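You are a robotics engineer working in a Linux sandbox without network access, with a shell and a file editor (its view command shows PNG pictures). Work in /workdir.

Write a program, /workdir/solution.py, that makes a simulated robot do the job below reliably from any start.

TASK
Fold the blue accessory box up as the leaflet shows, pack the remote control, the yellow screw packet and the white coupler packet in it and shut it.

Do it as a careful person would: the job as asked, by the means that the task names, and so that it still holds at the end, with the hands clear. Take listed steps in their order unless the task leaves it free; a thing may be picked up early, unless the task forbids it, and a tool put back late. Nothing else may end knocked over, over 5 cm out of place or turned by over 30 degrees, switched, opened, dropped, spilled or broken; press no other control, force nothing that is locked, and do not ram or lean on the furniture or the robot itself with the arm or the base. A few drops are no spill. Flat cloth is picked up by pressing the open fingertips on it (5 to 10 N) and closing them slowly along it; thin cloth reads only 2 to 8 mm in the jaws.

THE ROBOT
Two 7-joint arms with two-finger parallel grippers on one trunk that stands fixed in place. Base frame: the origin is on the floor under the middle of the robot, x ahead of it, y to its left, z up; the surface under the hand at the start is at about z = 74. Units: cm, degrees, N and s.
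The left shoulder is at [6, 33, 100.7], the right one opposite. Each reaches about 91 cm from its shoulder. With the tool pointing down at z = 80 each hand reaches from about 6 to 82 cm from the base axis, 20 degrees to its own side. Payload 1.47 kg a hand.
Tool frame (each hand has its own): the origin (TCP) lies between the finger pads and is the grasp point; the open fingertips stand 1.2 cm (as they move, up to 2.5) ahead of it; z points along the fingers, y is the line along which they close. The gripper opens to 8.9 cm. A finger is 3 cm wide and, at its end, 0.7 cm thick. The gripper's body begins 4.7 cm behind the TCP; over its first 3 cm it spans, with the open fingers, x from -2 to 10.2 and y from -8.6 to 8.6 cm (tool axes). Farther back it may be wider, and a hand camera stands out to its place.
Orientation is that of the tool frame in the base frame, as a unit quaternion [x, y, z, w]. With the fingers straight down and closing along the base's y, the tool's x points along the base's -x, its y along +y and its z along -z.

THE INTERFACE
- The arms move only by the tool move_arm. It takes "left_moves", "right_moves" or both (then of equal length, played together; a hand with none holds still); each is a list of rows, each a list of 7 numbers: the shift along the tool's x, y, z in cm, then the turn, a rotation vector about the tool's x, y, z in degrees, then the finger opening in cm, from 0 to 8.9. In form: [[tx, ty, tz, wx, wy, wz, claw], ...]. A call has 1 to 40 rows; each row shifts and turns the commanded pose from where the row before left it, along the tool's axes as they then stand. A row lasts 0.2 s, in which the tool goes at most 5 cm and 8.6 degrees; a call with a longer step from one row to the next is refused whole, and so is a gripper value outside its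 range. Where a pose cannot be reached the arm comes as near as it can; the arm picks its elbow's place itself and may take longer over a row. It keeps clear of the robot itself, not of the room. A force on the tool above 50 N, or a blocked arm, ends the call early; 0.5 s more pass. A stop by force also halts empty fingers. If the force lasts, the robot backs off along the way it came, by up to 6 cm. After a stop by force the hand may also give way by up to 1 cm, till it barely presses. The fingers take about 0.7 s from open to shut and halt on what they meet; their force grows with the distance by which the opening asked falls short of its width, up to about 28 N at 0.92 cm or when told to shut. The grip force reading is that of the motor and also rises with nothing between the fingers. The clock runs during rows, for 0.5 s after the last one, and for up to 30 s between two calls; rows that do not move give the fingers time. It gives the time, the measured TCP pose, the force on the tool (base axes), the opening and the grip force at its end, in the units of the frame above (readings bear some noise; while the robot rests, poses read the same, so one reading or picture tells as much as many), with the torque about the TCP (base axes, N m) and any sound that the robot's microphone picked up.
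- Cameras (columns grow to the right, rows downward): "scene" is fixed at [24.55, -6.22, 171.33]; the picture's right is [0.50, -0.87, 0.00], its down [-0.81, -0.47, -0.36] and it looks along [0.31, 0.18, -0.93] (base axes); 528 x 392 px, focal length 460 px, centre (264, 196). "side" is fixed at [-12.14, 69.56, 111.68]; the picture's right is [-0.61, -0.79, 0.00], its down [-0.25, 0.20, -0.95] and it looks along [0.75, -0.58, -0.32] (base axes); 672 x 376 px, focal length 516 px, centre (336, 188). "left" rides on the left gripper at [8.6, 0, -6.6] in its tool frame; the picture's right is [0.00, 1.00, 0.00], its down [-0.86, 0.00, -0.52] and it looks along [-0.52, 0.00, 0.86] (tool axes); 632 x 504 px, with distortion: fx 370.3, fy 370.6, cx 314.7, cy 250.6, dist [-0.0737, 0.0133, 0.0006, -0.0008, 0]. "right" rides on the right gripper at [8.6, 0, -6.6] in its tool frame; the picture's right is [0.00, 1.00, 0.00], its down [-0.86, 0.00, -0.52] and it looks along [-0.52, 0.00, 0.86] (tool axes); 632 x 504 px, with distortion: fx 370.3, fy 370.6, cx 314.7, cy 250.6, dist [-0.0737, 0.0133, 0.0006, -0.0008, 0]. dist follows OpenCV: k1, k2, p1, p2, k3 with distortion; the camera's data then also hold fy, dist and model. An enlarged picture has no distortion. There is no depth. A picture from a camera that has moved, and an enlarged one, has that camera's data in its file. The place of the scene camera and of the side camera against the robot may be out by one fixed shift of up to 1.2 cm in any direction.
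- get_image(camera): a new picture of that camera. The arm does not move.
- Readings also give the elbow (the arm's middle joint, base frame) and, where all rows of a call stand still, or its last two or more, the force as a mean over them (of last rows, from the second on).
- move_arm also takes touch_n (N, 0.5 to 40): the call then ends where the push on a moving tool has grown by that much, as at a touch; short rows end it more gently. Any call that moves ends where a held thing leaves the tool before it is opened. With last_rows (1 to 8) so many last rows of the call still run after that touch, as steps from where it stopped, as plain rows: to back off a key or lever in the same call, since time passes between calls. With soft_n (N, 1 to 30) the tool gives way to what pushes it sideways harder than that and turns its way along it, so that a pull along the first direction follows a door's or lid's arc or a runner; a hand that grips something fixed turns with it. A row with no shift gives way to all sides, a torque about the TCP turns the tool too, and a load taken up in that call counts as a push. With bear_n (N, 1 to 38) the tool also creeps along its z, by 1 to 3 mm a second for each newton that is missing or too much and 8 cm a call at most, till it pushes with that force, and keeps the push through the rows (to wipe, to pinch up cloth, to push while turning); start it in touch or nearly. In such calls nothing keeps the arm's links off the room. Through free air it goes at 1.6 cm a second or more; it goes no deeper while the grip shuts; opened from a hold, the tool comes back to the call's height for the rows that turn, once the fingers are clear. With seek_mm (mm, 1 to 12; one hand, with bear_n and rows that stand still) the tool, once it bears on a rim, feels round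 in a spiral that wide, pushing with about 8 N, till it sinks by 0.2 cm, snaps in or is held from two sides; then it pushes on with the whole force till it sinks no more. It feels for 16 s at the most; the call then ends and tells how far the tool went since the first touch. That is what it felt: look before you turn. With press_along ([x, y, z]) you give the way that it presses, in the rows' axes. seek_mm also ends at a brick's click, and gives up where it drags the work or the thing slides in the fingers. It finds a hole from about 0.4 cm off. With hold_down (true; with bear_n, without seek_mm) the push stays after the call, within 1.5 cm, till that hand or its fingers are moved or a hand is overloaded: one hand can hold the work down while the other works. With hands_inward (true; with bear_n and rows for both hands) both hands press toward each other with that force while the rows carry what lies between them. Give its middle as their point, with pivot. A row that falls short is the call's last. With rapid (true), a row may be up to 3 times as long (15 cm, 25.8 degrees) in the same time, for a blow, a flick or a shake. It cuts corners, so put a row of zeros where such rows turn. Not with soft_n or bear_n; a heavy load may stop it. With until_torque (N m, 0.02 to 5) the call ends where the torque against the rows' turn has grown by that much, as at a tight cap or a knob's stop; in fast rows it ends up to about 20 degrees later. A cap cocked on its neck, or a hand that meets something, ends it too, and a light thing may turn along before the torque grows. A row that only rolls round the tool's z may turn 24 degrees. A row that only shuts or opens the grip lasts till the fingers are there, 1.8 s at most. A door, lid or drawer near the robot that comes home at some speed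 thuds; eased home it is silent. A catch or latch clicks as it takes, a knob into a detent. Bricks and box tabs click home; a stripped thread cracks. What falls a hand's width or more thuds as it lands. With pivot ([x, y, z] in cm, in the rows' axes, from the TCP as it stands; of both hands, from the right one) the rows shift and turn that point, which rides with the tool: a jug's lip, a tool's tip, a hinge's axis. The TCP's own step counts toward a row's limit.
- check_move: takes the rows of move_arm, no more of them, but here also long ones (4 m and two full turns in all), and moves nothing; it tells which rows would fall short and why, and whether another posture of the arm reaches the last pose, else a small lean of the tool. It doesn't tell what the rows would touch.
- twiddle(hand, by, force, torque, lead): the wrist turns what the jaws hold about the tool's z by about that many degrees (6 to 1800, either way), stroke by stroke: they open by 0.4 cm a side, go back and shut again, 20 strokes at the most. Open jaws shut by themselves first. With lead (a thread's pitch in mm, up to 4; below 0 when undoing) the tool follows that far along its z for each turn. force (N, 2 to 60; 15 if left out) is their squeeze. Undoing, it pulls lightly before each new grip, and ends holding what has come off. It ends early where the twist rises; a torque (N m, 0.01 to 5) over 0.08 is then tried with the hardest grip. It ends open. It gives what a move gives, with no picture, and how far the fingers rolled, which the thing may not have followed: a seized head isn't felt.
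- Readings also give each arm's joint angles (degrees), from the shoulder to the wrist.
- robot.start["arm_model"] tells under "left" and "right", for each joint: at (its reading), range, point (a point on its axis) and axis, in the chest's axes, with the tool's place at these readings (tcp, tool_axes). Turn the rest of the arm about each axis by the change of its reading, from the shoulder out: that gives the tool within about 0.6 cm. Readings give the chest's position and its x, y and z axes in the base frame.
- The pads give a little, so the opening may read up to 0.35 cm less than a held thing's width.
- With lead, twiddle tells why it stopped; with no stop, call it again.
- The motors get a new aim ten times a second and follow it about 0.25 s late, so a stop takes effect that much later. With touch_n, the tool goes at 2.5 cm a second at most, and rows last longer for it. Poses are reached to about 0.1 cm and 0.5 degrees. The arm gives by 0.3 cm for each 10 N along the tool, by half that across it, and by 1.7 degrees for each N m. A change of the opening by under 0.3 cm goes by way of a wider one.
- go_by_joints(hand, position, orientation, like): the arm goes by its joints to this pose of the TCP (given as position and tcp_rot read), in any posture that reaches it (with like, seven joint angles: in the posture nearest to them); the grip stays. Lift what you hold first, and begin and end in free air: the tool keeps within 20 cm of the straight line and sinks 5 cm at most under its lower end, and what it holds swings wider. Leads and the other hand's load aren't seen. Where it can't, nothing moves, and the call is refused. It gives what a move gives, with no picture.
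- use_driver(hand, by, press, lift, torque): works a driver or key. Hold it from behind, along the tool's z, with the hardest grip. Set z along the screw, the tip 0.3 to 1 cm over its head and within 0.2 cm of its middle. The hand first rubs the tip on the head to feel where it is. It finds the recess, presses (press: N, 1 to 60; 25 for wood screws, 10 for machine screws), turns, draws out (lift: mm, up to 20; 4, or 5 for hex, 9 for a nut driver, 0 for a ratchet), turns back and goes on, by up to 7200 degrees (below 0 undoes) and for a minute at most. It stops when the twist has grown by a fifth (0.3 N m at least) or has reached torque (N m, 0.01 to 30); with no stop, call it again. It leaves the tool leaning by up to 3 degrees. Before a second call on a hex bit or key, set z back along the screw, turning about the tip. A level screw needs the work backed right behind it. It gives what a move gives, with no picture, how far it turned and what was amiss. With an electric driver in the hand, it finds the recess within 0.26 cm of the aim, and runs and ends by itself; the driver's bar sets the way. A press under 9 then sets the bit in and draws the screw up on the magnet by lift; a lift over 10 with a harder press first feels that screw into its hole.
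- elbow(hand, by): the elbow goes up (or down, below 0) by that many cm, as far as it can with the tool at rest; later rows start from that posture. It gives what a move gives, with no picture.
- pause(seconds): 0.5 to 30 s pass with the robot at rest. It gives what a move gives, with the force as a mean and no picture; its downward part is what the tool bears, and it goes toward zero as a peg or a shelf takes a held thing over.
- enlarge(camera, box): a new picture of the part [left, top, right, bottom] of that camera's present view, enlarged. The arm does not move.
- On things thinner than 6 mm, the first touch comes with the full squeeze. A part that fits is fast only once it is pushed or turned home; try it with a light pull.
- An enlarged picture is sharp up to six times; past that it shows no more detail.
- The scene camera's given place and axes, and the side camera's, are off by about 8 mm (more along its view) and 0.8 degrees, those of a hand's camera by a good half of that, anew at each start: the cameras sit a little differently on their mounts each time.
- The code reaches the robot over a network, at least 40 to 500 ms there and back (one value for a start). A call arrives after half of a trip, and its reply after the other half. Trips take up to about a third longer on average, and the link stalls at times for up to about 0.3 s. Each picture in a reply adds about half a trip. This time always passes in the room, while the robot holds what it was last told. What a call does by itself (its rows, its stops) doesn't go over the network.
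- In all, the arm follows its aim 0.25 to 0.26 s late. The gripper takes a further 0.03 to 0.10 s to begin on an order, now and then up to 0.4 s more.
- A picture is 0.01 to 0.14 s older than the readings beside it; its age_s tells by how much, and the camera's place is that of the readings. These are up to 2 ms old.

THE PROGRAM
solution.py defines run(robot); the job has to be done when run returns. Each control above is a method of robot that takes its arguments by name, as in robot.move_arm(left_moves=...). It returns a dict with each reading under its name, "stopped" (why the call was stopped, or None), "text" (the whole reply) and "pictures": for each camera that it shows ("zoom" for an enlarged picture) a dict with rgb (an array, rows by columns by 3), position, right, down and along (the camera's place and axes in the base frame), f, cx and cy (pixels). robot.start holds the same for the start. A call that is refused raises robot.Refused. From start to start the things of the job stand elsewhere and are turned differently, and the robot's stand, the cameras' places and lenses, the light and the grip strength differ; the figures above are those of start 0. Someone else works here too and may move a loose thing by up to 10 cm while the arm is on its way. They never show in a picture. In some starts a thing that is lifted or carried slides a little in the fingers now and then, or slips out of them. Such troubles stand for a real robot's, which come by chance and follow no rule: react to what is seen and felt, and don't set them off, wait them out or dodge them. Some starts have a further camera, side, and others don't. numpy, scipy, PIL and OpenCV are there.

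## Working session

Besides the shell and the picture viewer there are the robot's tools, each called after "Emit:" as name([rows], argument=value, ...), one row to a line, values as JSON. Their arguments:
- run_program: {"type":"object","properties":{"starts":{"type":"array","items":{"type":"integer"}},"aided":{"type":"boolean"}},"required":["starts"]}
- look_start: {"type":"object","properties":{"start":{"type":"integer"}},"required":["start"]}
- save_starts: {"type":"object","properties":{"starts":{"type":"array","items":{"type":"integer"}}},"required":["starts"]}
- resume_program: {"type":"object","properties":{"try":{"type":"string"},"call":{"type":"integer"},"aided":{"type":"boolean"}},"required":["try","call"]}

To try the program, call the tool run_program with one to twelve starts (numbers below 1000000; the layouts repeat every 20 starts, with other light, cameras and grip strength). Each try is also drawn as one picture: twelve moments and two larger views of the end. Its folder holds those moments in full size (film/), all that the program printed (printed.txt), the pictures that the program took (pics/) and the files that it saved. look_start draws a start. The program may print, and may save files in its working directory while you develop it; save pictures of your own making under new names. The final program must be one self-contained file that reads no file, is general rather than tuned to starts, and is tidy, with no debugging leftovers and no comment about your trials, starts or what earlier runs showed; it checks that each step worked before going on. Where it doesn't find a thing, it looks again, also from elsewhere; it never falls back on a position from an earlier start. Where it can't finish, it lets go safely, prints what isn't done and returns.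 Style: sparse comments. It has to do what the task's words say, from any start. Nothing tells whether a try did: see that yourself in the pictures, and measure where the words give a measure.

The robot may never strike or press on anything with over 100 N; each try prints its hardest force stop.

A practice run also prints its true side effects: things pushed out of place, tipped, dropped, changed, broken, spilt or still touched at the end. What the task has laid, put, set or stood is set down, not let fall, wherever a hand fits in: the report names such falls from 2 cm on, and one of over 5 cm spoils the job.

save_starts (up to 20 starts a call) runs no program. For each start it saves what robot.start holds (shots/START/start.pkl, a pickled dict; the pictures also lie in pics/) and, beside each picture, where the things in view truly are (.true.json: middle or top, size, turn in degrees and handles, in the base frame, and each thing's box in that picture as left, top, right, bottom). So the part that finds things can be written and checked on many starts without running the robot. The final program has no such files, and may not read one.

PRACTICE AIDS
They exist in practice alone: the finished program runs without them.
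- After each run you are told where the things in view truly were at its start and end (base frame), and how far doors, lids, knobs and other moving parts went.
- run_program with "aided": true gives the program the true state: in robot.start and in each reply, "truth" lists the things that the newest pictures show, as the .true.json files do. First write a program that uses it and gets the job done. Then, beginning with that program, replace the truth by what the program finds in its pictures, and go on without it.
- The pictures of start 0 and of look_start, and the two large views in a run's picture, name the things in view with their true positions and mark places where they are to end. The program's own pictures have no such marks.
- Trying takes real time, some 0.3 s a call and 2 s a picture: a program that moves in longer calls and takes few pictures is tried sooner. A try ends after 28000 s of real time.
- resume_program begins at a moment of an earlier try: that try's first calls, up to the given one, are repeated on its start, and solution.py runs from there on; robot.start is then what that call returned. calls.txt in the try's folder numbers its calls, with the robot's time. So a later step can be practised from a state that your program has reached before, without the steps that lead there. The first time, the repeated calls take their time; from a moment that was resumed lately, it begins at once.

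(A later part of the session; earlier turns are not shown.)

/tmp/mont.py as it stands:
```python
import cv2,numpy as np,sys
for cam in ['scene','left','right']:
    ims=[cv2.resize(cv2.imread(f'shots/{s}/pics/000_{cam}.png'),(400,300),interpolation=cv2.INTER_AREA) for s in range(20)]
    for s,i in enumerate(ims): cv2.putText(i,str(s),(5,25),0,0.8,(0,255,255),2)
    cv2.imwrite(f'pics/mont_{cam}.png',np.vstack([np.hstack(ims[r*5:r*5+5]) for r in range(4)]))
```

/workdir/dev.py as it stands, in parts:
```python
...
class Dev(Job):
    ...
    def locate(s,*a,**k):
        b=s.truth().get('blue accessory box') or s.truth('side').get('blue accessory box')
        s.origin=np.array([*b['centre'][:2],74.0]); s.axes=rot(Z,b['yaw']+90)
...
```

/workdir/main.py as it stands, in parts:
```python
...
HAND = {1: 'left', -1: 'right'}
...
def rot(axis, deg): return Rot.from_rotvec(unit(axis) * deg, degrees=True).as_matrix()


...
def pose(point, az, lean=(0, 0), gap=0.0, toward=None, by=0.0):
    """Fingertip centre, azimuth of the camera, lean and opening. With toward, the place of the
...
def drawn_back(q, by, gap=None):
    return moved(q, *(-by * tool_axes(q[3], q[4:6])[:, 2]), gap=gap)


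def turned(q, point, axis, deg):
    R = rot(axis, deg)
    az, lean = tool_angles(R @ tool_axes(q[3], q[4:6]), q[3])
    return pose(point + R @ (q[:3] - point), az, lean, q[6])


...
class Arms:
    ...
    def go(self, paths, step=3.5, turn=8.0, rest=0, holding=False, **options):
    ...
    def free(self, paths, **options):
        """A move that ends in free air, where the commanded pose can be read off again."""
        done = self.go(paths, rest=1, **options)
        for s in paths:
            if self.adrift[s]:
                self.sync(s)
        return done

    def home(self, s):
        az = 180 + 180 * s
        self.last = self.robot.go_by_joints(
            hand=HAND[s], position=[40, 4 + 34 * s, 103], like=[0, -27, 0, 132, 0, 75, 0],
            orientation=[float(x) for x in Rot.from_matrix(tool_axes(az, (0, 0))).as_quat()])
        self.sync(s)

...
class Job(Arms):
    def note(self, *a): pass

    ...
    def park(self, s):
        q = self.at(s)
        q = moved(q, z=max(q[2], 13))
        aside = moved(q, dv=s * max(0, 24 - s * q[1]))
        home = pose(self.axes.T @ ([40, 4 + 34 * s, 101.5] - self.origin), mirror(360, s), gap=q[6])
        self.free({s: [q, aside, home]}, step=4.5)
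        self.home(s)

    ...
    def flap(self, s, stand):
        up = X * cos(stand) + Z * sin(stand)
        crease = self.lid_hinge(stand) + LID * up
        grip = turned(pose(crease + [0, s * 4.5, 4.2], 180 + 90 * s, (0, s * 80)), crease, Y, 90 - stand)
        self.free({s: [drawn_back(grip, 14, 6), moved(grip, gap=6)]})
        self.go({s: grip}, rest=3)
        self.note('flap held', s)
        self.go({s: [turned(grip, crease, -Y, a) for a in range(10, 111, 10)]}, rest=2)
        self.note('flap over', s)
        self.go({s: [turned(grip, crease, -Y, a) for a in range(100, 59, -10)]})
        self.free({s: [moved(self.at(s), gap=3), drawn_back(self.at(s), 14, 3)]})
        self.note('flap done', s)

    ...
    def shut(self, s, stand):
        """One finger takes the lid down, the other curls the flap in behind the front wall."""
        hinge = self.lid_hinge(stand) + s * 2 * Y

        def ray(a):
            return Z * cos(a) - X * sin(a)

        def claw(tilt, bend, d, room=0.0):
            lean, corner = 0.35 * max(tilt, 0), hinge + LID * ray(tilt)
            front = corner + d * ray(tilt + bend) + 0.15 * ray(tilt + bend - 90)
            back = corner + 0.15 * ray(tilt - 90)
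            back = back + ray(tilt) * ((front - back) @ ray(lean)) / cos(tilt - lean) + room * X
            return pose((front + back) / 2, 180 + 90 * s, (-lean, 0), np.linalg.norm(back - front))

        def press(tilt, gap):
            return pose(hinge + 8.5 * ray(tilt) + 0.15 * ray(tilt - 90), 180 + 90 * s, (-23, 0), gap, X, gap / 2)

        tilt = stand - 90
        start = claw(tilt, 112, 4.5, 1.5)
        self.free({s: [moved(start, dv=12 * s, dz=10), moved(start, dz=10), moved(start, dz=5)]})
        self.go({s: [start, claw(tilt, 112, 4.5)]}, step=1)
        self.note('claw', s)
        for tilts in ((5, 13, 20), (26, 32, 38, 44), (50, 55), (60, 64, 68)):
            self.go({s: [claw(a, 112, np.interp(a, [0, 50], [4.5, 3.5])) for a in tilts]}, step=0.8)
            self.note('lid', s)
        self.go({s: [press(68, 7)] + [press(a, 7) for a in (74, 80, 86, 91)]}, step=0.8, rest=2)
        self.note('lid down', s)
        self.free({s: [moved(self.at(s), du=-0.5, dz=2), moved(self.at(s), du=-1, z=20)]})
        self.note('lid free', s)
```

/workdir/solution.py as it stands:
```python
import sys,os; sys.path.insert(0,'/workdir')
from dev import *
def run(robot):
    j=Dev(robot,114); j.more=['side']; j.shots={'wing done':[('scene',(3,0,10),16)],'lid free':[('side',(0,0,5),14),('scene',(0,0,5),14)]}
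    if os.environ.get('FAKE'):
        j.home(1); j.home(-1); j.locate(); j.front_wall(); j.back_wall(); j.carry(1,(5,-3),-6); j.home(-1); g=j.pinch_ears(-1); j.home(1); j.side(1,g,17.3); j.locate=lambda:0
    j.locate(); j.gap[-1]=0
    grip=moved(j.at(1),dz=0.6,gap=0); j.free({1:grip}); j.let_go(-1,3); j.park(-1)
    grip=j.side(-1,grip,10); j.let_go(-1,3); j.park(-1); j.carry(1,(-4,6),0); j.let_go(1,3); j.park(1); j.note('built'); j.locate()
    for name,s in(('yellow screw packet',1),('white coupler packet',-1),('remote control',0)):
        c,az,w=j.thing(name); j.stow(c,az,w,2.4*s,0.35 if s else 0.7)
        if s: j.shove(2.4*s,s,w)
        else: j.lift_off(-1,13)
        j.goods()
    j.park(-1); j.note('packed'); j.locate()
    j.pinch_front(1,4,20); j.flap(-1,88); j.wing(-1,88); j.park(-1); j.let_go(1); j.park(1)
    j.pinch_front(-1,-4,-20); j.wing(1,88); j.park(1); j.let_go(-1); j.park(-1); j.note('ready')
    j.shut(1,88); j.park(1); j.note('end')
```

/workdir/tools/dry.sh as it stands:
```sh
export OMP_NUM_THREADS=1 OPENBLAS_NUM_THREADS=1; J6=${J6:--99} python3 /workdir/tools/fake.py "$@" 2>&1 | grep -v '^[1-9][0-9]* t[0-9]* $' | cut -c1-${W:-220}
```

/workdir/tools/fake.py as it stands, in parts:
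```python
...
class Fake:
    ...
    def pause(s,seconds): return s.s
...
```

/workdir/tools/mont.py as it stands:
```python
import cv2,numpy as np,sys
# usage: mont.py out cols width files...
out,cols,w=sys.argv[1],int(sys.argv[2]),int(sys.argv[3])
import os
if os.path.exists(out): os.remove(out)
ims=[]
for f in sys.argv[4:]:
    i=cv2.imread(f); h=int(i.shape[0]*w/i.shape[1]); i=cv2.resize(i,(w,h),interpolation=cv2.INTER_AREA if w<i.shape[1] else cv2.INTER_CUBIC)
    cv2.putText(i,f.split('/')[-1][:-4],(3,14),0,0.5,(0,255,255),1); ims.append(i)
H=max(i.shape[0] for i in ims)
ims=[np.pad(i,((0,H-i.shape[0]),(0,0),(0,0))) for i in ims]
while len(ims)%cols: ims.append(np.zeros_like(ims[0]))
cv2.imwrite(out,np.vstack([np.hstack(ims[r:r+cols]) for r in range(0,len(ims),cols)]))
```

```bash
cd /workdir; cat > /tmp/t1.py <<'E'
import sys,os; sys.path.insert(0,'/workdir'); sys.path.insert(0,'/workdir/tools')
from fake import *
from main import *
for s in (1,-1):
  for org,yaw in (((40,18),-6),((44,8),0),((40,18),15)):
    for lean in (80,55):
        f=Fake(0); j=Job(f); j.home(1); j.home(-1); j.origin=np.array([*org,74.]); j.axes=rot(Z,yaw)
        crease=np.array([6.4,0,19.4]); grip=pose(crease+[0,s*4.5,4.2],180+90*s,(0,s*lean))
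        j.free({s:[drawn_back(grip,14,6),grip]}); o=[np.degrees(f.q[HAND[s]]).round().astype(int)]
        for A in (range(10,61,10),range(70,111,10)):
            j.go({s:[turned(grip,crease,-Y,a) for a in A]}); o.append(np.degrees(f.q[HAND[s]]).round().astype(int))
        print(s,org,yaw,lean,*o,[v[1] for v in f.bad.values()])
E
python3 /tmp/t1.py
```

```text
1 (40, 18) -6 80 [   8   17  -32  122   68  107 -144] [   0   11  -27  136   70  102 -175] [ -48   24   22  135   66   95 -175] ['lJ7=-175']
1 (40, 18) -6 55 [  22    0  -35  124   51   84 -129] [  33  -29  -51  159   71   54 -175] [  39 -116 -133  158  -49   39 -175] ['lJ7=-175', 'ljump29', 'lsw-123', 'lelbow low 0.4']
1 (44, 8) 0 80 [  22   14  -31  126   82   94 -140] [  23    8  -33  142   89   89 -175] [  31   26  -43  141   98  109 -175] ['lJ7=-175']
1 (44, 8) 0 55 [  30    1  -30  125   61   70 -120] [  33  -19  -26  157  107   46 -175] [  23   20  -28  158  123  108 -175] ['lJ7=-175']
1 (40, 18) 15 80 [  58  -23  -81  145   63   70 -136] [  52  -59  -83  163   45   39 -175] [  40 -114 -124  160  -48   43 -175] ['lJ7=-175', 'lsw-119']
1 (40, 18) 15 55 [  38  -28  -49  145   43   56 -110] [  47  -75  -60  181   46   -5 -170] [  20 -110 -162  172  -73   23 -175] ['lJ4=181', 'lJ6=-12', 'lself -1.2', 'lsw-150', 'lelbow low 0.1']
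-1 (40, 18) -6 80 [  56   11  -24  129  116   61 -141] [  73    9  -35  140  137   62 -175] [ 136  103  -71  150  175   85 -175] ['rJ7=-175', 'rjump31', 'rsw-102']
-1 (40, 18) -6 55 [  50    5  -10  122   81   36 -107] [  66    1  -14  135  175   28 -175] [ 160  118  -68  138  175   34 -175] ['rJ7=-175', 'rjump61', 'rsw-114']
-1 (44, 8) 0 80 [  35   14  -22  124   97   77 -137] [  44    9  -26  139  112   75 -175] [ 107   94  -72  150  175  121 -175] ['rJ7=-175', 'rjump29', 'rsw-92']
-1 (44, 8) 0 55 [  37    6  -15  120   71   55 -112] [  35   -5   -1  144  141   38 -175] [  99   37  -61  153  174  104 -175] ['rJ7=-175', 'rjump32']
-1 (40, 18) 15 80 [  31   26   -4  107   92   76 -132] [  38   20   -9  123  107   75 -175] [ 105   96  -77  133  175  123 -175] ['rJ7=-175', 'rjump29', 'rsw-92']
-1 (40, 18) 15 55 [  35   19   -1  103   66   59 -109] [  45    6   -2  132  131   40 -175] [ 137  100  -67  148  175   78 -175] ['rJ7=-175', 'rjump29', 'rsw-97']
```

```bash
cd /workdir; sed -i 's/180+90\*s,(0,s\*lean)/180+270*s,(0,s*lean)/; s/for lean in (80,55)/for lean in (68,55)/' /tmp/t1.py; python3 /tmp/t1.py
```

```text
1 (40, 18) -6 68 [  5   8 -24 123  60  95  43] [  5  -3 -31 147  73  87 -27] [  1  23 -31 144  83 112 -94] []
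1 (40, 18) -6 55 [  5   0 -18 124  51  84  51] [  8 -20 -29 158  77  66 -22] [  8  23 -37 153  94 115 -98] []
1 (44, 8) 0 68 [ 11   6 -16 126  72  80  49] [ 15  -6 -19 151  95  71 -27] [ 13  18 -23 150 106 101 -94] []
1 (44, 8) 0 55 [ 10   0 -10 125  61  70  60] [ 18 -18 -12 157 107  51 -26] [ 15  17 -20 158 121 104 -99] []
1 (40, 18) 15 68 [  2 -11 -25 144  66  77  48] [  6 -28 -31 168  85  63 -24] [  13   12  -45  164   96  105 -100] []
1 (40, 18) 15 55 [ -1 -17 -15 143  56  68  60] [  8 -45 -18 175  98  40 -19] [  12   13  -41  172  111  110 -106] ['lJ4=180', 'lself 1.5']
-1 (40, 18) -6 68 [ 27   7  10 125 101  43  52] [ 35   2  11 139 153  43 -45] [  39   19    5  145  160   82 -104] []
-1 (40, 18) -6 55 [ 22   5  19 122  79  34  74] [ 33   1  19 135 175  30 -63] [  35   23   17  146  175   89 -113] ['rJ5=175']
-1 (44, 8) 0 68 [ 19   9   0 123  85  62  54] [ 25   0   0 144 123  56 -31] [ 25  19  -4 146 133  88 -96] []
-1 (44, 8) 0 55 [ 17   6   6 120  69  53  68] [ 25  -5  10 144 140  38 -38] [  24   19    4  151  152   92 -103] []
-1 (40, 18) 15 68 [ 24  22   7 106  78  63  58] [ 28  12   8 129 115  56 -27] [ 28  27   3 131 127  83 -92] []
-1 (40, 18) 15 55 [ 24  19  11 103  63  56  72] [ 30   6  14 131 130  39 -33] [ 31  26   6 137 145  86 -99] []
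```

```bash
cd /workdir; sed -i 's/grip = turned(pose(crease + \[0, s \* 4.5, 4.2\], 180 + 90 \* s, (0, s \* 80))/grip = turned(pose(crease + [0, s * 4.5, 4.2], 180 + 270 * s, (0, s * 63))/' main.py; sed -i 's/j.shut(1,88); j.park(1)/j.shut(-1,88); j.park(-1)/; s/(-4,6),0/(-2,4),6/' solution.py; sh tools/dry.sh 0
```

```text
0 t381 
```

Emit:
resume_program(try="039_start0", call=114, aided=true)

```text
start 0: the program ran to its end; ended at 471 s after 170 calls; force stops 0; side effects: none; picture: runs/041_start0/film.png
truly, at the start (base frame, cm): blue accessory box middle [38.7, 15.6, 74.1], turned -89.0 degrees; remote control middle [59.8, -2.4, 75.8], turned -82.0 degrees; blue accessory box inside top [39.1, 15.6, 74.3], turned -89.0 degrees; yellow screw packet middle [60.9, -9.7, 75.8], turned -82.0 degrees; white coupler packet middle [62.0, -17.1, 75.8], turned -82.0 degrees; blue accessory box left outer wall middle [38.4, 29.1, 74.1], turned to 0.0 degrees (shut 90.0, open 0.0); blue accessory box back wall middle [48.5, 15.8, 74.1], turned to -0.0 degrees (shut 90.0, open 0.0); blue accessory box left back ear middle [48.1, 28.1, 74.1], turned to 0.0 degrees (shut 90.0, open 0.0); blue accessory box left wall top middle [38.3, 33.1, 74.1], turned to 0.0 degrees (shut 90.0, open 0.0); blue accessory box front wall middle [28.9, 15.4, 74.1], turned to 0.0 degrees (shut 90.0, open 0.0); blue accessory box left front ear middle [28.7, 27.7, 74.1], turned to -0.0 degrees (shut 90.0, open 0.0); blue accessory box left inner wall middle [38.2, 37.0, 74.1], turned to 0.0 degrees (shut 90.0, open 0.0); blue accessory box lid middle [58.1, 16.0, 74.1], turned to -0.0 degrees (shut 90.0, open 0.0); blue accessory box right inner wall middle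 [39.1, -5.8, 74.1], turned to 0.0 degrees (shut 90.0, open 0.0); blue accessory box left lid wing middle [57.9, 27.5, 74.1], turned to 0.0 degrees (shut 90.0, open 0.0); red t-shirt middle [37.0, -37.0, 77.3]
truly, at the end (base frame, cm): blue accessory box middle [43.2, 17.2, 74.1], turned -89.0 degrees; remote control middle [43.5, 17.3, 75.1], turned -90.0 degrees; blue accessory box inside top [43.6, 17.2, 74.3], turned -89.0 degrees; yellow screw packet middle [43.4, 23.0, 75.1], turned -93.0 degrees; white coupler packet middle [43.4, 11.7, 75.1], turned -89.0 degrees; blue accessory box left lid wing middle [42.8, 25.9, 83.3], turned to 89.1 degrees (shut 90.0, open 0.0); blue accessory box left wall top middle [43.1, 26.7, 81.5], turned to 82.2 degrees (shut 90.0, open 0.0); blue accessory box tuck flap middle [37.1, 17.1, 88.2], turned to 59.4 degrees (shut 90.0, open 0.0); red t-shirt middle [37.0, -37.0, 77.3]; blue accessory box left outer wall middle [43.1, 27.0, 77.8], turned to 89.7 degrees (shut 90.0, open 0.0); blue accessory box lid middle [44.7, 17.2, 85.4], turned to 48.2 degrees (shut 90.0, open 0.0); blue accessory box left inner wall middle [43.1, 26.3, 77.9], turned to 97.2 degrees (shut 90.0, open 0.0); blue accessory box left back ear middle [46.4, 26.7, 77.6], turned to 89.6 degrees (shut 90.0, open 0.0); grey washing basket middle [38.0, -37.6, 76.0], turned -90.0 degrees; blue accessory box front wall middle [37.1, 17.1, 77.8], turned to 89.8 degrees (shut 90.0, open 0.0); blue accessory box back wall middle [49.3, 17.3, 77.8], turned to 91.1 degrees (shut 90.0, open 0.0)
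truly, parts that move: blue accessory box left outer wall turns from 90 (shut) to 0 (open) degrees: 0 at the start, 0 to 90.3 on the way, 89.7 at the end; blue accessory box back wall turns from 90 (shut) to 0 (open) degrees: -0 at the start, -0 to 91.1 on the way, 91.1 at the end; blue accessory box left back ear turns from 90 (shut) to 0 (open) degrees: 0 at the start, 0 to 89.9 on the way, 89.6 at the end; blue accessory box left wall top turns from 90 (shut) to 0 (open) degrees: 0 at the start, 0 to 84 on the way, 82.2 at the end; blue accessory box front wall turns from 90 (shut) to 0 (open) degrees: 0 at the start, 0 to 90.9 on the way, 89.8 at the end; blue accessory box left front ear turns from 90 (shut) to 0 (open) degrees: -0 at the start, -0 to 89.6 on the way, 89.6 at the end; blue accessory box left inner wall turns from 90 (shut) to 0 (open) degrees: 0 at the start, 0 to 97.2 on the way, 97.2 at the end; blue accessory box lid turns from 90 (shut) to 0 (open) degrees: -0 at the start, -4.6 to 85.5 on the way, 48.2 at the end
9   25.03] F[ 0.3 -0.  -0.4] g3.0 bw=86 liw=97 riw=98 low=90 row=90 fw=90 lwt=83 rwt=82 lbe=90 box[0.  0.1 0.2] y0 t0
[222] wing 90: r[ 2.57 -9.78 14.32] F[ 0.5 -3.8 -1.2] g0.0 l=6 rlw=80 liw=97 riw=98 low=90 row=90 fw=90 lwt=82 rwt=82 lbe=90 rbe=90 box[0.1 0.1 0.2] y0 t0
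[225] wing over: r[ 6.2  -5.33 14.47] F[-1.1 -1.  -0.8] g1.7 l=-5 rlw=160 liw=97 riw=98 low=90 fw=90 tf=57 lwt=82 rwt=82 lbe=90 rbe=90 box[0.1 0.2 0.2] y1 t0
[228] wing done: r[  5.27 -18.66  18.83] F[-0.1 -0.8 -0.4] g5.7 rlw=87 bw=91 liw=97 riw=98 low=90 fw=90 lwt=82 rwt=82 lbe=90 box[0.  0.  0.2] y0 t0
[240] wing 90: l[ 2.5   9.57 14.45] F[ 0.8  2.5 -1.1] g0.0 llw=85 rlw=87 liw=97 riw=98 low=90 row=90 fw=90 lwt=82 rwt=82 lbe=90 rbe=90 box[ 0.1 -0.   0.2] y0 t0
[243] wing over: l[ 6.08  5.33 14.57] F[-0.9  1.3  0.1] g1.6 l=-4 llw=161 liw=97 riw=98 row=90 fw=90 tf=56 lwt=82 rwt=82 lbe=90 rbe=90 box[ 0.1 -0.   0.2] y0 t0
[246] wing done: l[ 5.15 18.59 18.63] F[ 0.1 -0.2  0.1] g5.7 llw=89 rlw=87 bw=91 liw=97 riw=98 row=90 fw=90 lwt=82 rwt=82 rbe=90 box[ 0.1 -0.   0.2] y0 t0
[254] ready: l[-2.13 20.9  26.9 ] F[0.  0.3 0. ] g5.7 r[ -4.54 -47.09  26.74] F[ 0.5 -1.2  0. ] g5.0 llw=89 bw=91 liw=97 low=90 fw=90 tf=56 lwt=82 lbe=90 box[ 0.1 -0.   0.1] y0 t0
[258] claw: r[ 4.74 -2.   18.25] F[0.1 0.1 3.3] g4.3 l=2 llw=89 rlw=87 bw=91 riw=98 row=90 fw=90 tf=110 lwt=82 rwt=82 rbe=90 box[ 0.1 -0.   0.1] y0 t0
[261] lid: r[ 1.3  -1.98 16.67] F[-0.4  0.1  2.6] g4.1 l=17 llw=89 rlw=87 bw=91 riw=98 row=90 fw=90 tf=112 lwt=82 rwt=82 rbe=90 box[ 0.1 -0.   0.1] y0 t0
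[264] lid: r[-1.61 -1.94 13.81] F[-1.3 -0.2  3.9] g4.2 l=39 llw=89 rlw=88 bw=91 riw=98 row=90 fw=90 tf=110 lwt=82 rwt=82 rbe=90 box[ 0.1 -0.   0.1] y0 t0
[267] lid: r[-2.47 -1.87 11.97] F[-2.5  0.9  4.7] g4.4 l=51 llw=89 rlw=88 bw=91 riw=98 row=90 fw=90 tf=107 lwt=82 rwt=82 rbe=90 box[0.3 0.1 0.1] y0 t0
[270] lid: r[-2.46 -1.72 10.83] F[-2.  -3.3 17.8] g5.2 l=58 llw=89 rlw=89 bw=90 riw=98 row=90 fw=90 tf=101 lwt=82 rwt=82 rbe=90 box[0.8 0.2 0.1] y0 t0
[273] lid down: r[-5.23 -1.91  6.6 ] F[-1.2 -1.5  6.6] g7.0 l=86 llw=89 rlw=89 bw=91 riw=97 row=90 fw=90 tf=54 lwt=82 rwt=82 rbe=90 box[0.4 0.1 0.1] y-1 t0
[276] lid free: r[-6.13 -1.98 20.38] F[-0.5  0.5  0.3] g7.0 l=48 llw=89 rlw=88 liw=97 riw=97 row=90 fw=90 tf=59 lwt=82 rwt=82 rbe=90 box[ 0.3 -0.   0.1] y-1 t0
[282] end: l[-2.13 20.87 26.91] F[-0.2 -0.9  0.8] g5.7 r[ -4.59 -47.06  27.1 ] F[-0.4 -0.2  0.4] g7.0 l=48 llw=89 bw=91 liw=97 low=90 fw=90 tf=59 lwt=82 lbe=90 box[ 0.3 -0.   0.1] y-1 t0
```

```bash
cd /workdir; head -36 runs/041_start0/printed.txt | sed 's/ low=90//; s/ row=90//; s/ [lr][bf]e=90//g' | cut -c1-190; ls runs/041_start0; python3 tools/mont.py /tmp/m.png 2 600 runs/041_start0/z*.png
```

```text
[122] side 60: l[-0.08  9.61  2.43] F[-1.   1.  -0.6] g0.9 r[ -2.39 -16.66  10.39] F[ 0.2 -0.4 -1.1] g0.0 bw=86 liw=96 riw=6 row=56 fw=91 lwt=84 rwt=6 box[0.2 0.  0.8] y1 t1
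[125] roll 90: r[-2.36 -8.95  7.25] F[-0.7 -1.2  1. ] g7.1 liw=96 riw=12 fw=91 lwt=84 rwt=74 box[0.3 0.1 0.5] y1 t1
[128] roll 120: r[-2.32 -7.91  5.62] F[-0.1  0.1  2.7] g4.7 liw=96 riw=19 fw=91 lwt=84 rwt=99 box[0.3 0.1 0.3] y1 t1
   >> 131 stopped in row 9 (right hand): the held thing left the tool
   >> 132 stopped in row 1 (right hand): the held thing left the tool
[132] squeezed: r[-2.32 -8.07  3.97] F[0.8 0.9 2.1] g3.6 bw=86 liw=96 riw=45 fw=91 lwt=84 rwt=99 box[0.3 0.2 0.3] y1 t1
[135] squeezed: r[-2.26 -8.13  2.29] F[0.3 0.9 1.3] g3.5 bw=86 liw=96 riw=55 fw=91 lwt=84 rwt=99 box[0.4 0.1 0.3] y1 t1
[138] squeezed: r[-2.27 -8.31  1.41] F[-0.4  0.7  0.7] g3.3 bw=86 liw=96 riw=61 fw=91 lwt=84 rwt=99 box[0.4 0.2 0.3] y1 t1
[141] squeezed: r[-2.31 -9.41  1.58] F[-0.6  2.1  3.1] g1.1 bw=86 liw=97 riw=109 fw=91 lwt=84 rwt=69 box[0.3 0.1 0.3] y1 t1
[144] pressed: r[-2.17 -9.25  1.07] F[-5.3 -5.2 24.6] g1.1 bw=86 liw=97 riw=109 fw=91 lwt=84 rwt=70 box[0.4 0.2 0.3] y1 t1
   >> 148 heard: click, click
[154] built: l[-2.2  21.12 26.52] F[-0.2  0.   0.4] g3.0 r[ -3.49 -46.86  26.52] F[ 0.3  0.4 -0.3] g3.0 bw=86 liw=97 fw=91 lwt=83 box[0.3 0.3 0.1] y1 t0
[160] gripped: r[ 17.17 -26.95   2.36] F[ 0.  -0.2 -0.2] g4.6 riw=98 lwt=83 rwt=82 box[0.  0.  0.1] y0 t0
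[164] down: r[0.32 2.56 1.83] F[-1.6 -1.4  2.4] g4.6 bw=86 liw=97 riw=98 fw=91 lwt=83 rwt=82 box[0.  0.  0.2] y0 t0
   goods rem[ 16.8 -19.5   1.8] y6 t0 yel[0.3 5.4 1.1] y-3 t0 whi[ 17.9 -34.5   1.8] y6 t0
[175] gripped: r[ 17.99 -34.16   2.27] F[ 0.2 -0.   0.3] g4.2 liw=97 lwt=83 box[0.  0.2 0.1] y0 t0
[179] down: r[ 0.22 -2.06  1.6 ] F[-0.1  0.3  0.4] g4.2 bw=86 liw=97 riw=98 fw=91 lwt=83 rwt=82 box[0.  0.2 0.1] y0 t0
   goods rem[ 16.8 -19.5   1.8] y6 t0 yel[0.2 5.3 1.1] y-3 t0 whi[ 0.1 -5.3  1.1] y0 t0
[190] gripped: r[ 16.7  -19.38   2.54] F[ 0.2 -0.  -0.4] g4.0 bw=86 riw=98 rwt=82 box[-0.1  0.   0.1] y0 t0
[194] down: r[0.25 0.21 1.74] F[-0.1  0.2 -0.2] g4.0 bw=86 liw=97 riw=98 fw=91 lwt=83 rwt=82 box[-0.1  0.   0.1] y0 t0
   goods rem[0.3 0.2 1.1] y-1 t0 yel[0.2 5.6 1.1] y-3 t0 whi[ 0.1 -5.3  1.1] y0 t0
[204] packed: l[-2.19 20.87 26.54] F[0.4 0.1 1.1] g3.0 r[ -4.68 -47.07  26.65] F[-0.5  0.4 -0.1] g4.6 bw=86 liw=97 fw=91 lwt=83 box[-0.1  0.   0.1] y0 t0
[211] flap held: r[ 7.24 -4.35 23.55] F[ 0.1 -0.3  0.1] g0.2 l=2 bw=86 liw=97 riw=98 fw=90 lwt=83 rwt=82 box[0.  0.1 0.2] y0 t0
[214] flap over: r[ 2.96 -4.46 18.14] F[-0.7  2.2  1. ] g0.2 l=3 bw=86 liw=97 riw=98 fw=90 tf=109 lwt=83 rwt=82 box[0.  0.  0.1] y0 t0
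[218] flap done: r[ -2.09 -16.9   25.03] F[ 0.3 -0.  -0.4] g3.0 bw=86 liw=97 riw=98 fw=90 lwt=83 rwt=82 box[0.  0.1 0.2] y0 t0
[222] wing 90: r[ 2.57 -9.78 14.32] F[ 0.5 -3.8 -1.2] g0.0 l=6 rlw=80 liw=97 riw=98 fw=90 lwt=82 rwt=82 box[0.1 0.1 0.2] y0 t0
[225] wing over: r[ 6.2  -5.33 14.47] F[-1.1 -1.  -0.8] g1.7 l=-5 rlw=160 liw=97 riw=98 fw=90 tf=57 lwt=82 rwt=82 box[0.1 0.2 0.2] y1 t0
[228] wing done: r[  5.27 -18.66  18.83] F[-0.1 -0.8 -0.4] g5.7 rlw=87 bw=91 liw=97 riw=98 fw=90 lwt=82 rwt=82 box[0.  0.  0.2] y0 t0
[240] wing 90: l[ 2.5   9.57 14.45] F[ 0.8  2.5 -1.1] g0.0 llw=85 rlw=87 liw=97 riw=98 fw=90 lwt=82 rwt=82 box[ 0.1 -0.   0.2] y0 t0
[243] wing over: l[ 6.08  5.33 14.57] F[-0.9  1.3  0.1] g1.6 l=-4 llw=161 liw=97 riw=98 fw=90 tf=56 lwt=82 rwt=82 box[ 0.1 -0.   0.2] y0 t0
[246] wing done: l[ 5.15 18.59 18.63] F[ 0.1 -0.2  0.1] g5.7 llw=89 rlw=87 bw=91 liw=97 riw=98 fw=90 lwt=82 rwt=82 box[ 0.1 -0.   0.2] y0 t0
[254] ready: l[-2.13 20.9  26.9 ] F[0.  0.3 0. ] g5.7 r[ -4.54 -47.09  26.74] F[ 0.5 -1.2  0. ] g5.0 llw=89 bw=91 liw=97 fw=90 tf=56 lwt=82 box[ 0.1 -0.   0.1] y0 t0
[258] claw: r[ 4.74 -2.   18.25] F[0.1 0.1 3.3] g4.3 l=2 llw=89 rlw=87 bw=91 riw=98 fw=90 tf=110 lwt=82 rwt=82 box[ 0.1 -0.   0.1] y0 t0
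[261] lid: r[ 1.3  -1.98 16.67] F[-0.4  0.1  2.6] g4.1 l=17 llw=89 rlw=87 bw=91 riw=98 fw=90 tf=112 lwt=82 rwt=82 box[ 0.1 -0.   0.1] y0 t0
[264] lid: r[-1.61 -1.94 13.81] F[-1.3 -0.2  3.9] g4.2 l=39 llw=89 rlw=88 bw=91 riw=98 fw=90 tf=110 lwt=82 rwt=82 box[ 0.1 -0.   0.1] y0 t0
[267] lid: r[-2.47 -1.87 11.97] F[-2.5  0.9  4.7] g4.4 l=51 llw=89 rlw=88 bw=91 riw=98 fw=90 tf=107 lwt=82 rwt=82 box[0.3 0.1 0.1] y0 t0
calls.txt
film
film.png
log.pkl
pics
printed.txt
solution.py
z230_scene.png
z248_scene.png
z278_side.png
z279_scene.png
```

View /tmp/m.png

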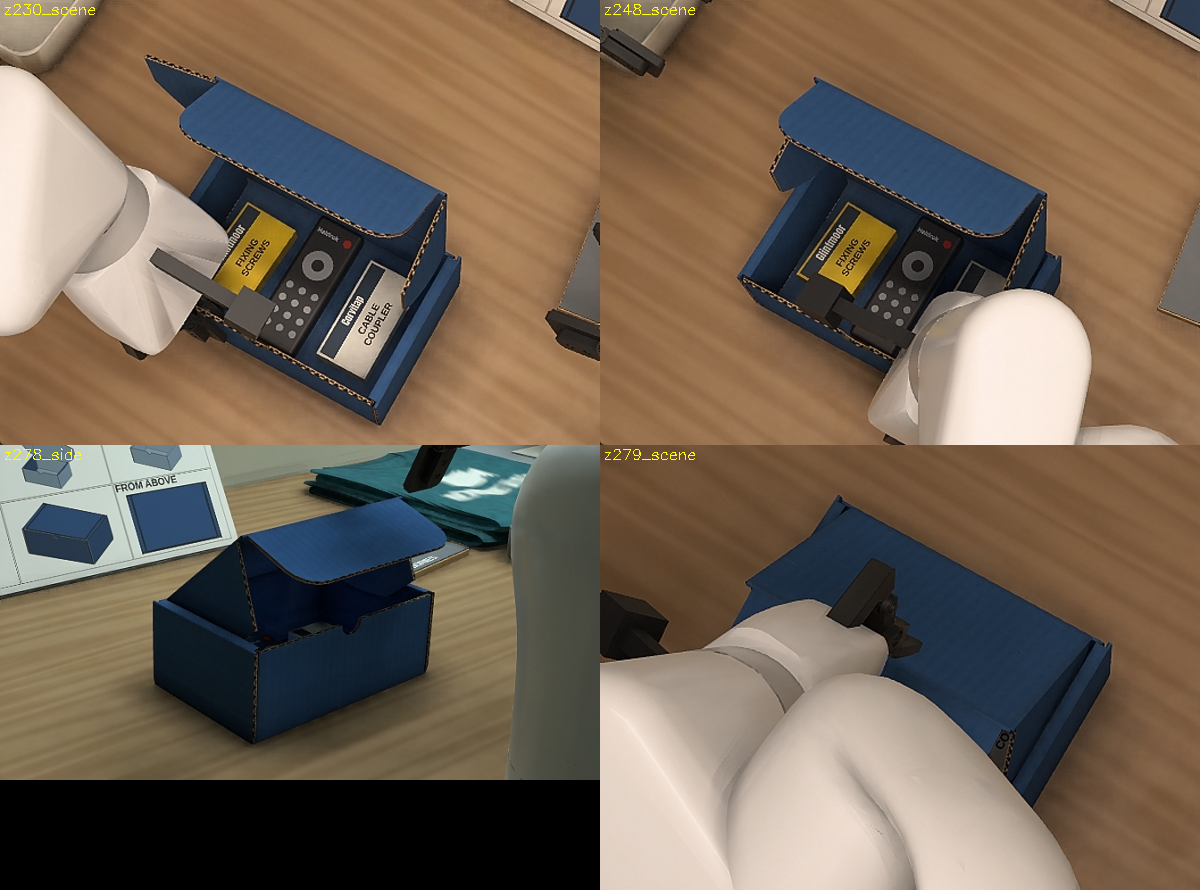

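```bash
cd /workdir
python3 - <<'E'
s=open('main.py').read()
s=s.replace("self.go({s: [claw(a, 112, np.interp(a, [0, 50], [4.5, 3.5])) for a in tilts]}, step=0.8)","self.go({s: [claw(a, np.interp(a, [20, 45, 64, 72], [112, 121, 121, 112]), np.interp(a, [0, 50], [4.5, 3.8])) for a in tilts]}, step=0.8)")
s=s.replace("(50, 55), (60, 64, 68)):","(50, 55), (60, 64), (68, 72)):").replace("[press(68, 7)] + [press(a, 7) for a in (74, 80, 86, 91)]","[press(a, 7) for a in (72, 78, 84, 89, 93)]")
open('main.py','w').write(s)
E
cat > solution.py <<'E'
import sys,os; sys.path.insert(0,'/workdir')
from dev import *
def run(robot):
    j=Dev(robot,254); j.more=['side']; j.shots={'end':[('side',(0,0,5),12),('scene',(0,0,5),12)]}
    j.locate(); j.shut(-1,90); j.park(-1); j.robot.pause(seconds=10); j.note('end')
E
sed -n 250,256p runs/041_start0/calls.txt
```

```text
250 431.8 s move_arm
251 432.7 s go_by_joints
252 435.1 s move_arm
253 440.0 s move_arm
254 441.0 s go_by_joints
255 441.1 s get_image
256 441.3 s get_image
```

Emit:
resume_program(try="041_start0", call=254, aided=true)

```text
start 0: the program ran to its end; ended at 483 s after 33 calls; force stops 0; side effects: none; picture: runs/042_start0/film.png
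truly, at the start (base frame, cm): blue accessory box middle [38.7, 15.6, 74.1], turned -89.0 degrees; remote control middle [59.8, -2.4, 75.8], turned -82.0 degrees; blue accessory box inside top [39.1, 15.6, 74.3], turned -89.0 degrees; yellow screw packet middle [60.9, -9.7, 75.8], turned -82.0 degrees; white coupler packet middle [62.0, -17.1, 75.8], turned -82.0 degrees; blue accessory box left outer wall middle [38.4, 29.1, 74.1], turned to 0.0 degrees (shut 90.0, open 0.0); blue accessory box back wall middle [48.5, 15.8, 74.1], turned to -0.0 degrees (shut 90.0, open 0.0); blue accessory box left back ear middle [48.1, 28.1, 74.1], turned to 0.0 degrees (shut 90.0, open 0.0); blue accessory box left wall top middle [38.3, 33.1, 74.1], turned to 0.0 degrees (shut 90.0, open 0.0); blue accessory box front wall middle [28.9, 15.4, 74.1], turned to 0.0 degrees (shut 90.0, open 0.0); blue accessory box left front ear middle [28.7, 27.7, 74.1], turned to -0.0 degrees (shut 90.0, open 0.0); blue accessory box left inner wall middle [38.2, 37.0, 74.1], turned to 0.0 degrees (shut 90.0, open 0.0); blue accessory box lid middle [58.1, 16.0, 74.1], turned to -0.0 degrees (shut 90.0, open 0.0); blue accessory box right inner wall middle [39.1, -5.8, 74.1], turned to 0.0 degrees (shut 90.0, open 0.0); blue accessory box left lid wing middle [57.9, 27.5, 74.1], turned to 0.0 degrees (shut 90.0, open 0.0); red t-shirt middle [37.0, -37.0, 77.3]
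truly, at the end (base frame, cm): blue accessory box middle [43.0, 17.3, 74.1], turned -89.0 degrees; blue accessory box inside top [43.4, 17.3, 74.3], turned -89.0 degrees; blue accessory box left wall top middle [42.9, 26.8, 81.5], turned to 82.3 degrees (shut 90.0, open 0.0); red t-shirt middle [37.0, -37.0, 77.3]; blue accessory box left lid wing middle [43.0, 26.0, 78.5], turned to 89.2 degrees (shut 90.0, open 0.0); blue accessory box left outer wall middle [42.9, 27.1, 77.8], turned to 89.7 degrees (shut 90.0, open 0.0); blue accessory box left front ear middle [39.4, 26.8, 77.7], turned to 89.6 degrees (shut 90.0, open 0.0); blue accessory box left inner wall middle [42.9, 26.4, 77.9], turned to 97.0 degrees (shut 90.0, open 0.0); blue accessory box left back ear middle [46.2, 26.8, 77.6], turned to 89.6 degrees (shut 90.0, open 0.0); grey washing basket middle [38.0, -37.6, 76.0], turned -90.0 degrees; blue accessory box lid middle [43.0, 17.3, 81.2], turned to 91.2 degrees (shut 90.0, open 0.0); blue accessory box front wall middle [36.7, 17.2, 77.8], turned to 88.9 degrees (shut 90.0, open 0.0); blue accessory box tuck flap middle [37.1, 17.2, 77.7], turned to 88.5 degrees (shut 90.0, open 0.0); blue accessory box back wall middle [49.0, 17.4, 77.8], turned to 91.0 degrees (shut 90.0, open 0.0); blue accessory box right wall top middle [43.0, 7.8, 81.5], turned to 82.6 degrees (shut 90.0, open 0.0); blue accessory box right lid wing middle [43.2, 8.6, 78.5], turned to 89.2 degrees (shut 90.0, open 0.0)
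truly, parts that move: blue accessory box left outer wall turns from 90 (shut) to 0 (open) degrees: 0 at the start, 0 to 90.3 on the way, 89.7 at the end; blue accessory box back wall turns from 90 (shut) to 0 (open) degrees: -0 at the start, -0 to 91.1 on the way, 91 at the end; blue accessory box left back ear turns from 90 (shut) to 0 (open) degrees: 0 at the start, 0 to 89.9 on the way, 89.6 at the end; blue accessory box left wall top turns from 90 (shut) to 0 (open) degrees: 0 at the start, 0 to 84 on the way, 82.3 at the end; blue accessory box front wall turns from 90 (shut) to 0 (open) degrees: 0 at the start, 0 to 90.9 on the way, 88.9 at the end; blue accessory box left front ear turns from 90 (shut) to 0 (open) degrees: -0 at the start, -0 to 89.6 on the way, 89.6 at the end; blue accessory box left inner wall turns from 90 (shut) to 0 (open) degrees: 0 at the start, 0 to 97 on the way, 97 at the end; blue accessory box lid turns from 90 (shut) to 0 (open) degrees: -0 at the start, -4.8 to 91.2 on the way, 91.2 at the end
[257] claw: r[ 4.1  -1.98 17.92] F[-0.5 -1.   3.8] g4.4 l=3 llw=88 rlw=86 bw=91 riw=97 row=90 fw=90 tf=112 lwt=82 rwt=83 rbe=90 box[0.  0.  0.1] y0 t0
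[260] lid: r[ 0.92 -1.93 16.28] F[-0.4 -0.5  2.7] g4.3 l=17 llw=88 rlw=86 bw=91 riw=97 row=90 fw=90 tf=112 lwt=82 rwt=83 rbe=90 rfe=90 box[0.  0.  0.1] y0 t0
[263] lid: r[-1.46 -1.86 13.11] F[-1.7 -0.2  6. ] g4.2 l=40 llw=88 rlw=88 bw=91 riw=97 row=90 fw=90 tf=118 lwt=82 rwt=83 rbe=90 rfe=90 box[0.  0.  0.1] y0 t0
[266] lid: r[-2.19 -1.81 11.32] F[-0.6  1.1  3.8] g4.5 l=52 llw=88 rlw=88 bw=91 riw=97 row=90 fw=90 tf=117 lwt=82 rwt=83 rbe=90 rfe=90 box[ 0.1 -0.   0.1] y0 t0
[269] lid: r[-2.49 -1.79  9.9 ] F[-2.5  0.3  3.4] g4.7 l=63 llw=89 rlw=89 bw=91 liw=97 riw=97 row=90 fw=90 tf=110 lwt=82 rwt=83 rbe=90 rfe=90 box[ 0.6 -0.   0.1] y0 t0
[272] lid: r[-2.61 -1.96  8.73] F[ 0.4 -0.1  4.3] g5.5 l=70 llw=89 rlw=89 bw=91 liw=97 riw=97 row=90 fw=90 tf=104 lwt=82 rwt=83 rbe=90 rfe=90 box[ 0.9 -0.   0.1] y0 t0
[275] lid down: r[-5.47 -1.93  5.81] F[-0.2 -0.9  2.5] g7.0 l=91 llw=89 rlw=89 bw=91 liw=97 riw=97 low=90 row=90 fw=89 tf=88 lwt=82 rwt=83 lbe=90 rbe=90 rfe=90 box[-0.  -0.1  0.1] y-1 t0
[278] lid free: r[-6.49 -1.92 19.96] F[ 0.7 -0.7 -0.4] g7.0 l=91 llw=89 rlw=89 bw=91 liw=97 riw=97 low=90 row=90 fw=89 lwt=82 rwt=83 lbe=90 rbe=90 rfe=90 box[-0.  -0.1  0.1] y-1 t0
[283] end: l[-2.22 20.68 26.85] F[-0.2  0.1 -0.3] g5.7 r[ -4.6  -47.25  27.17] F[ 0.   0.  -0.2] g7.0 l=91 llw=89 rlw=89 bw=91 liw=97 riw=97 low=90 fw=89 tf=88 lwt=82 rwt=83 lbe=90 box[-0.  -0.1  0.1] y-1 t0
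```

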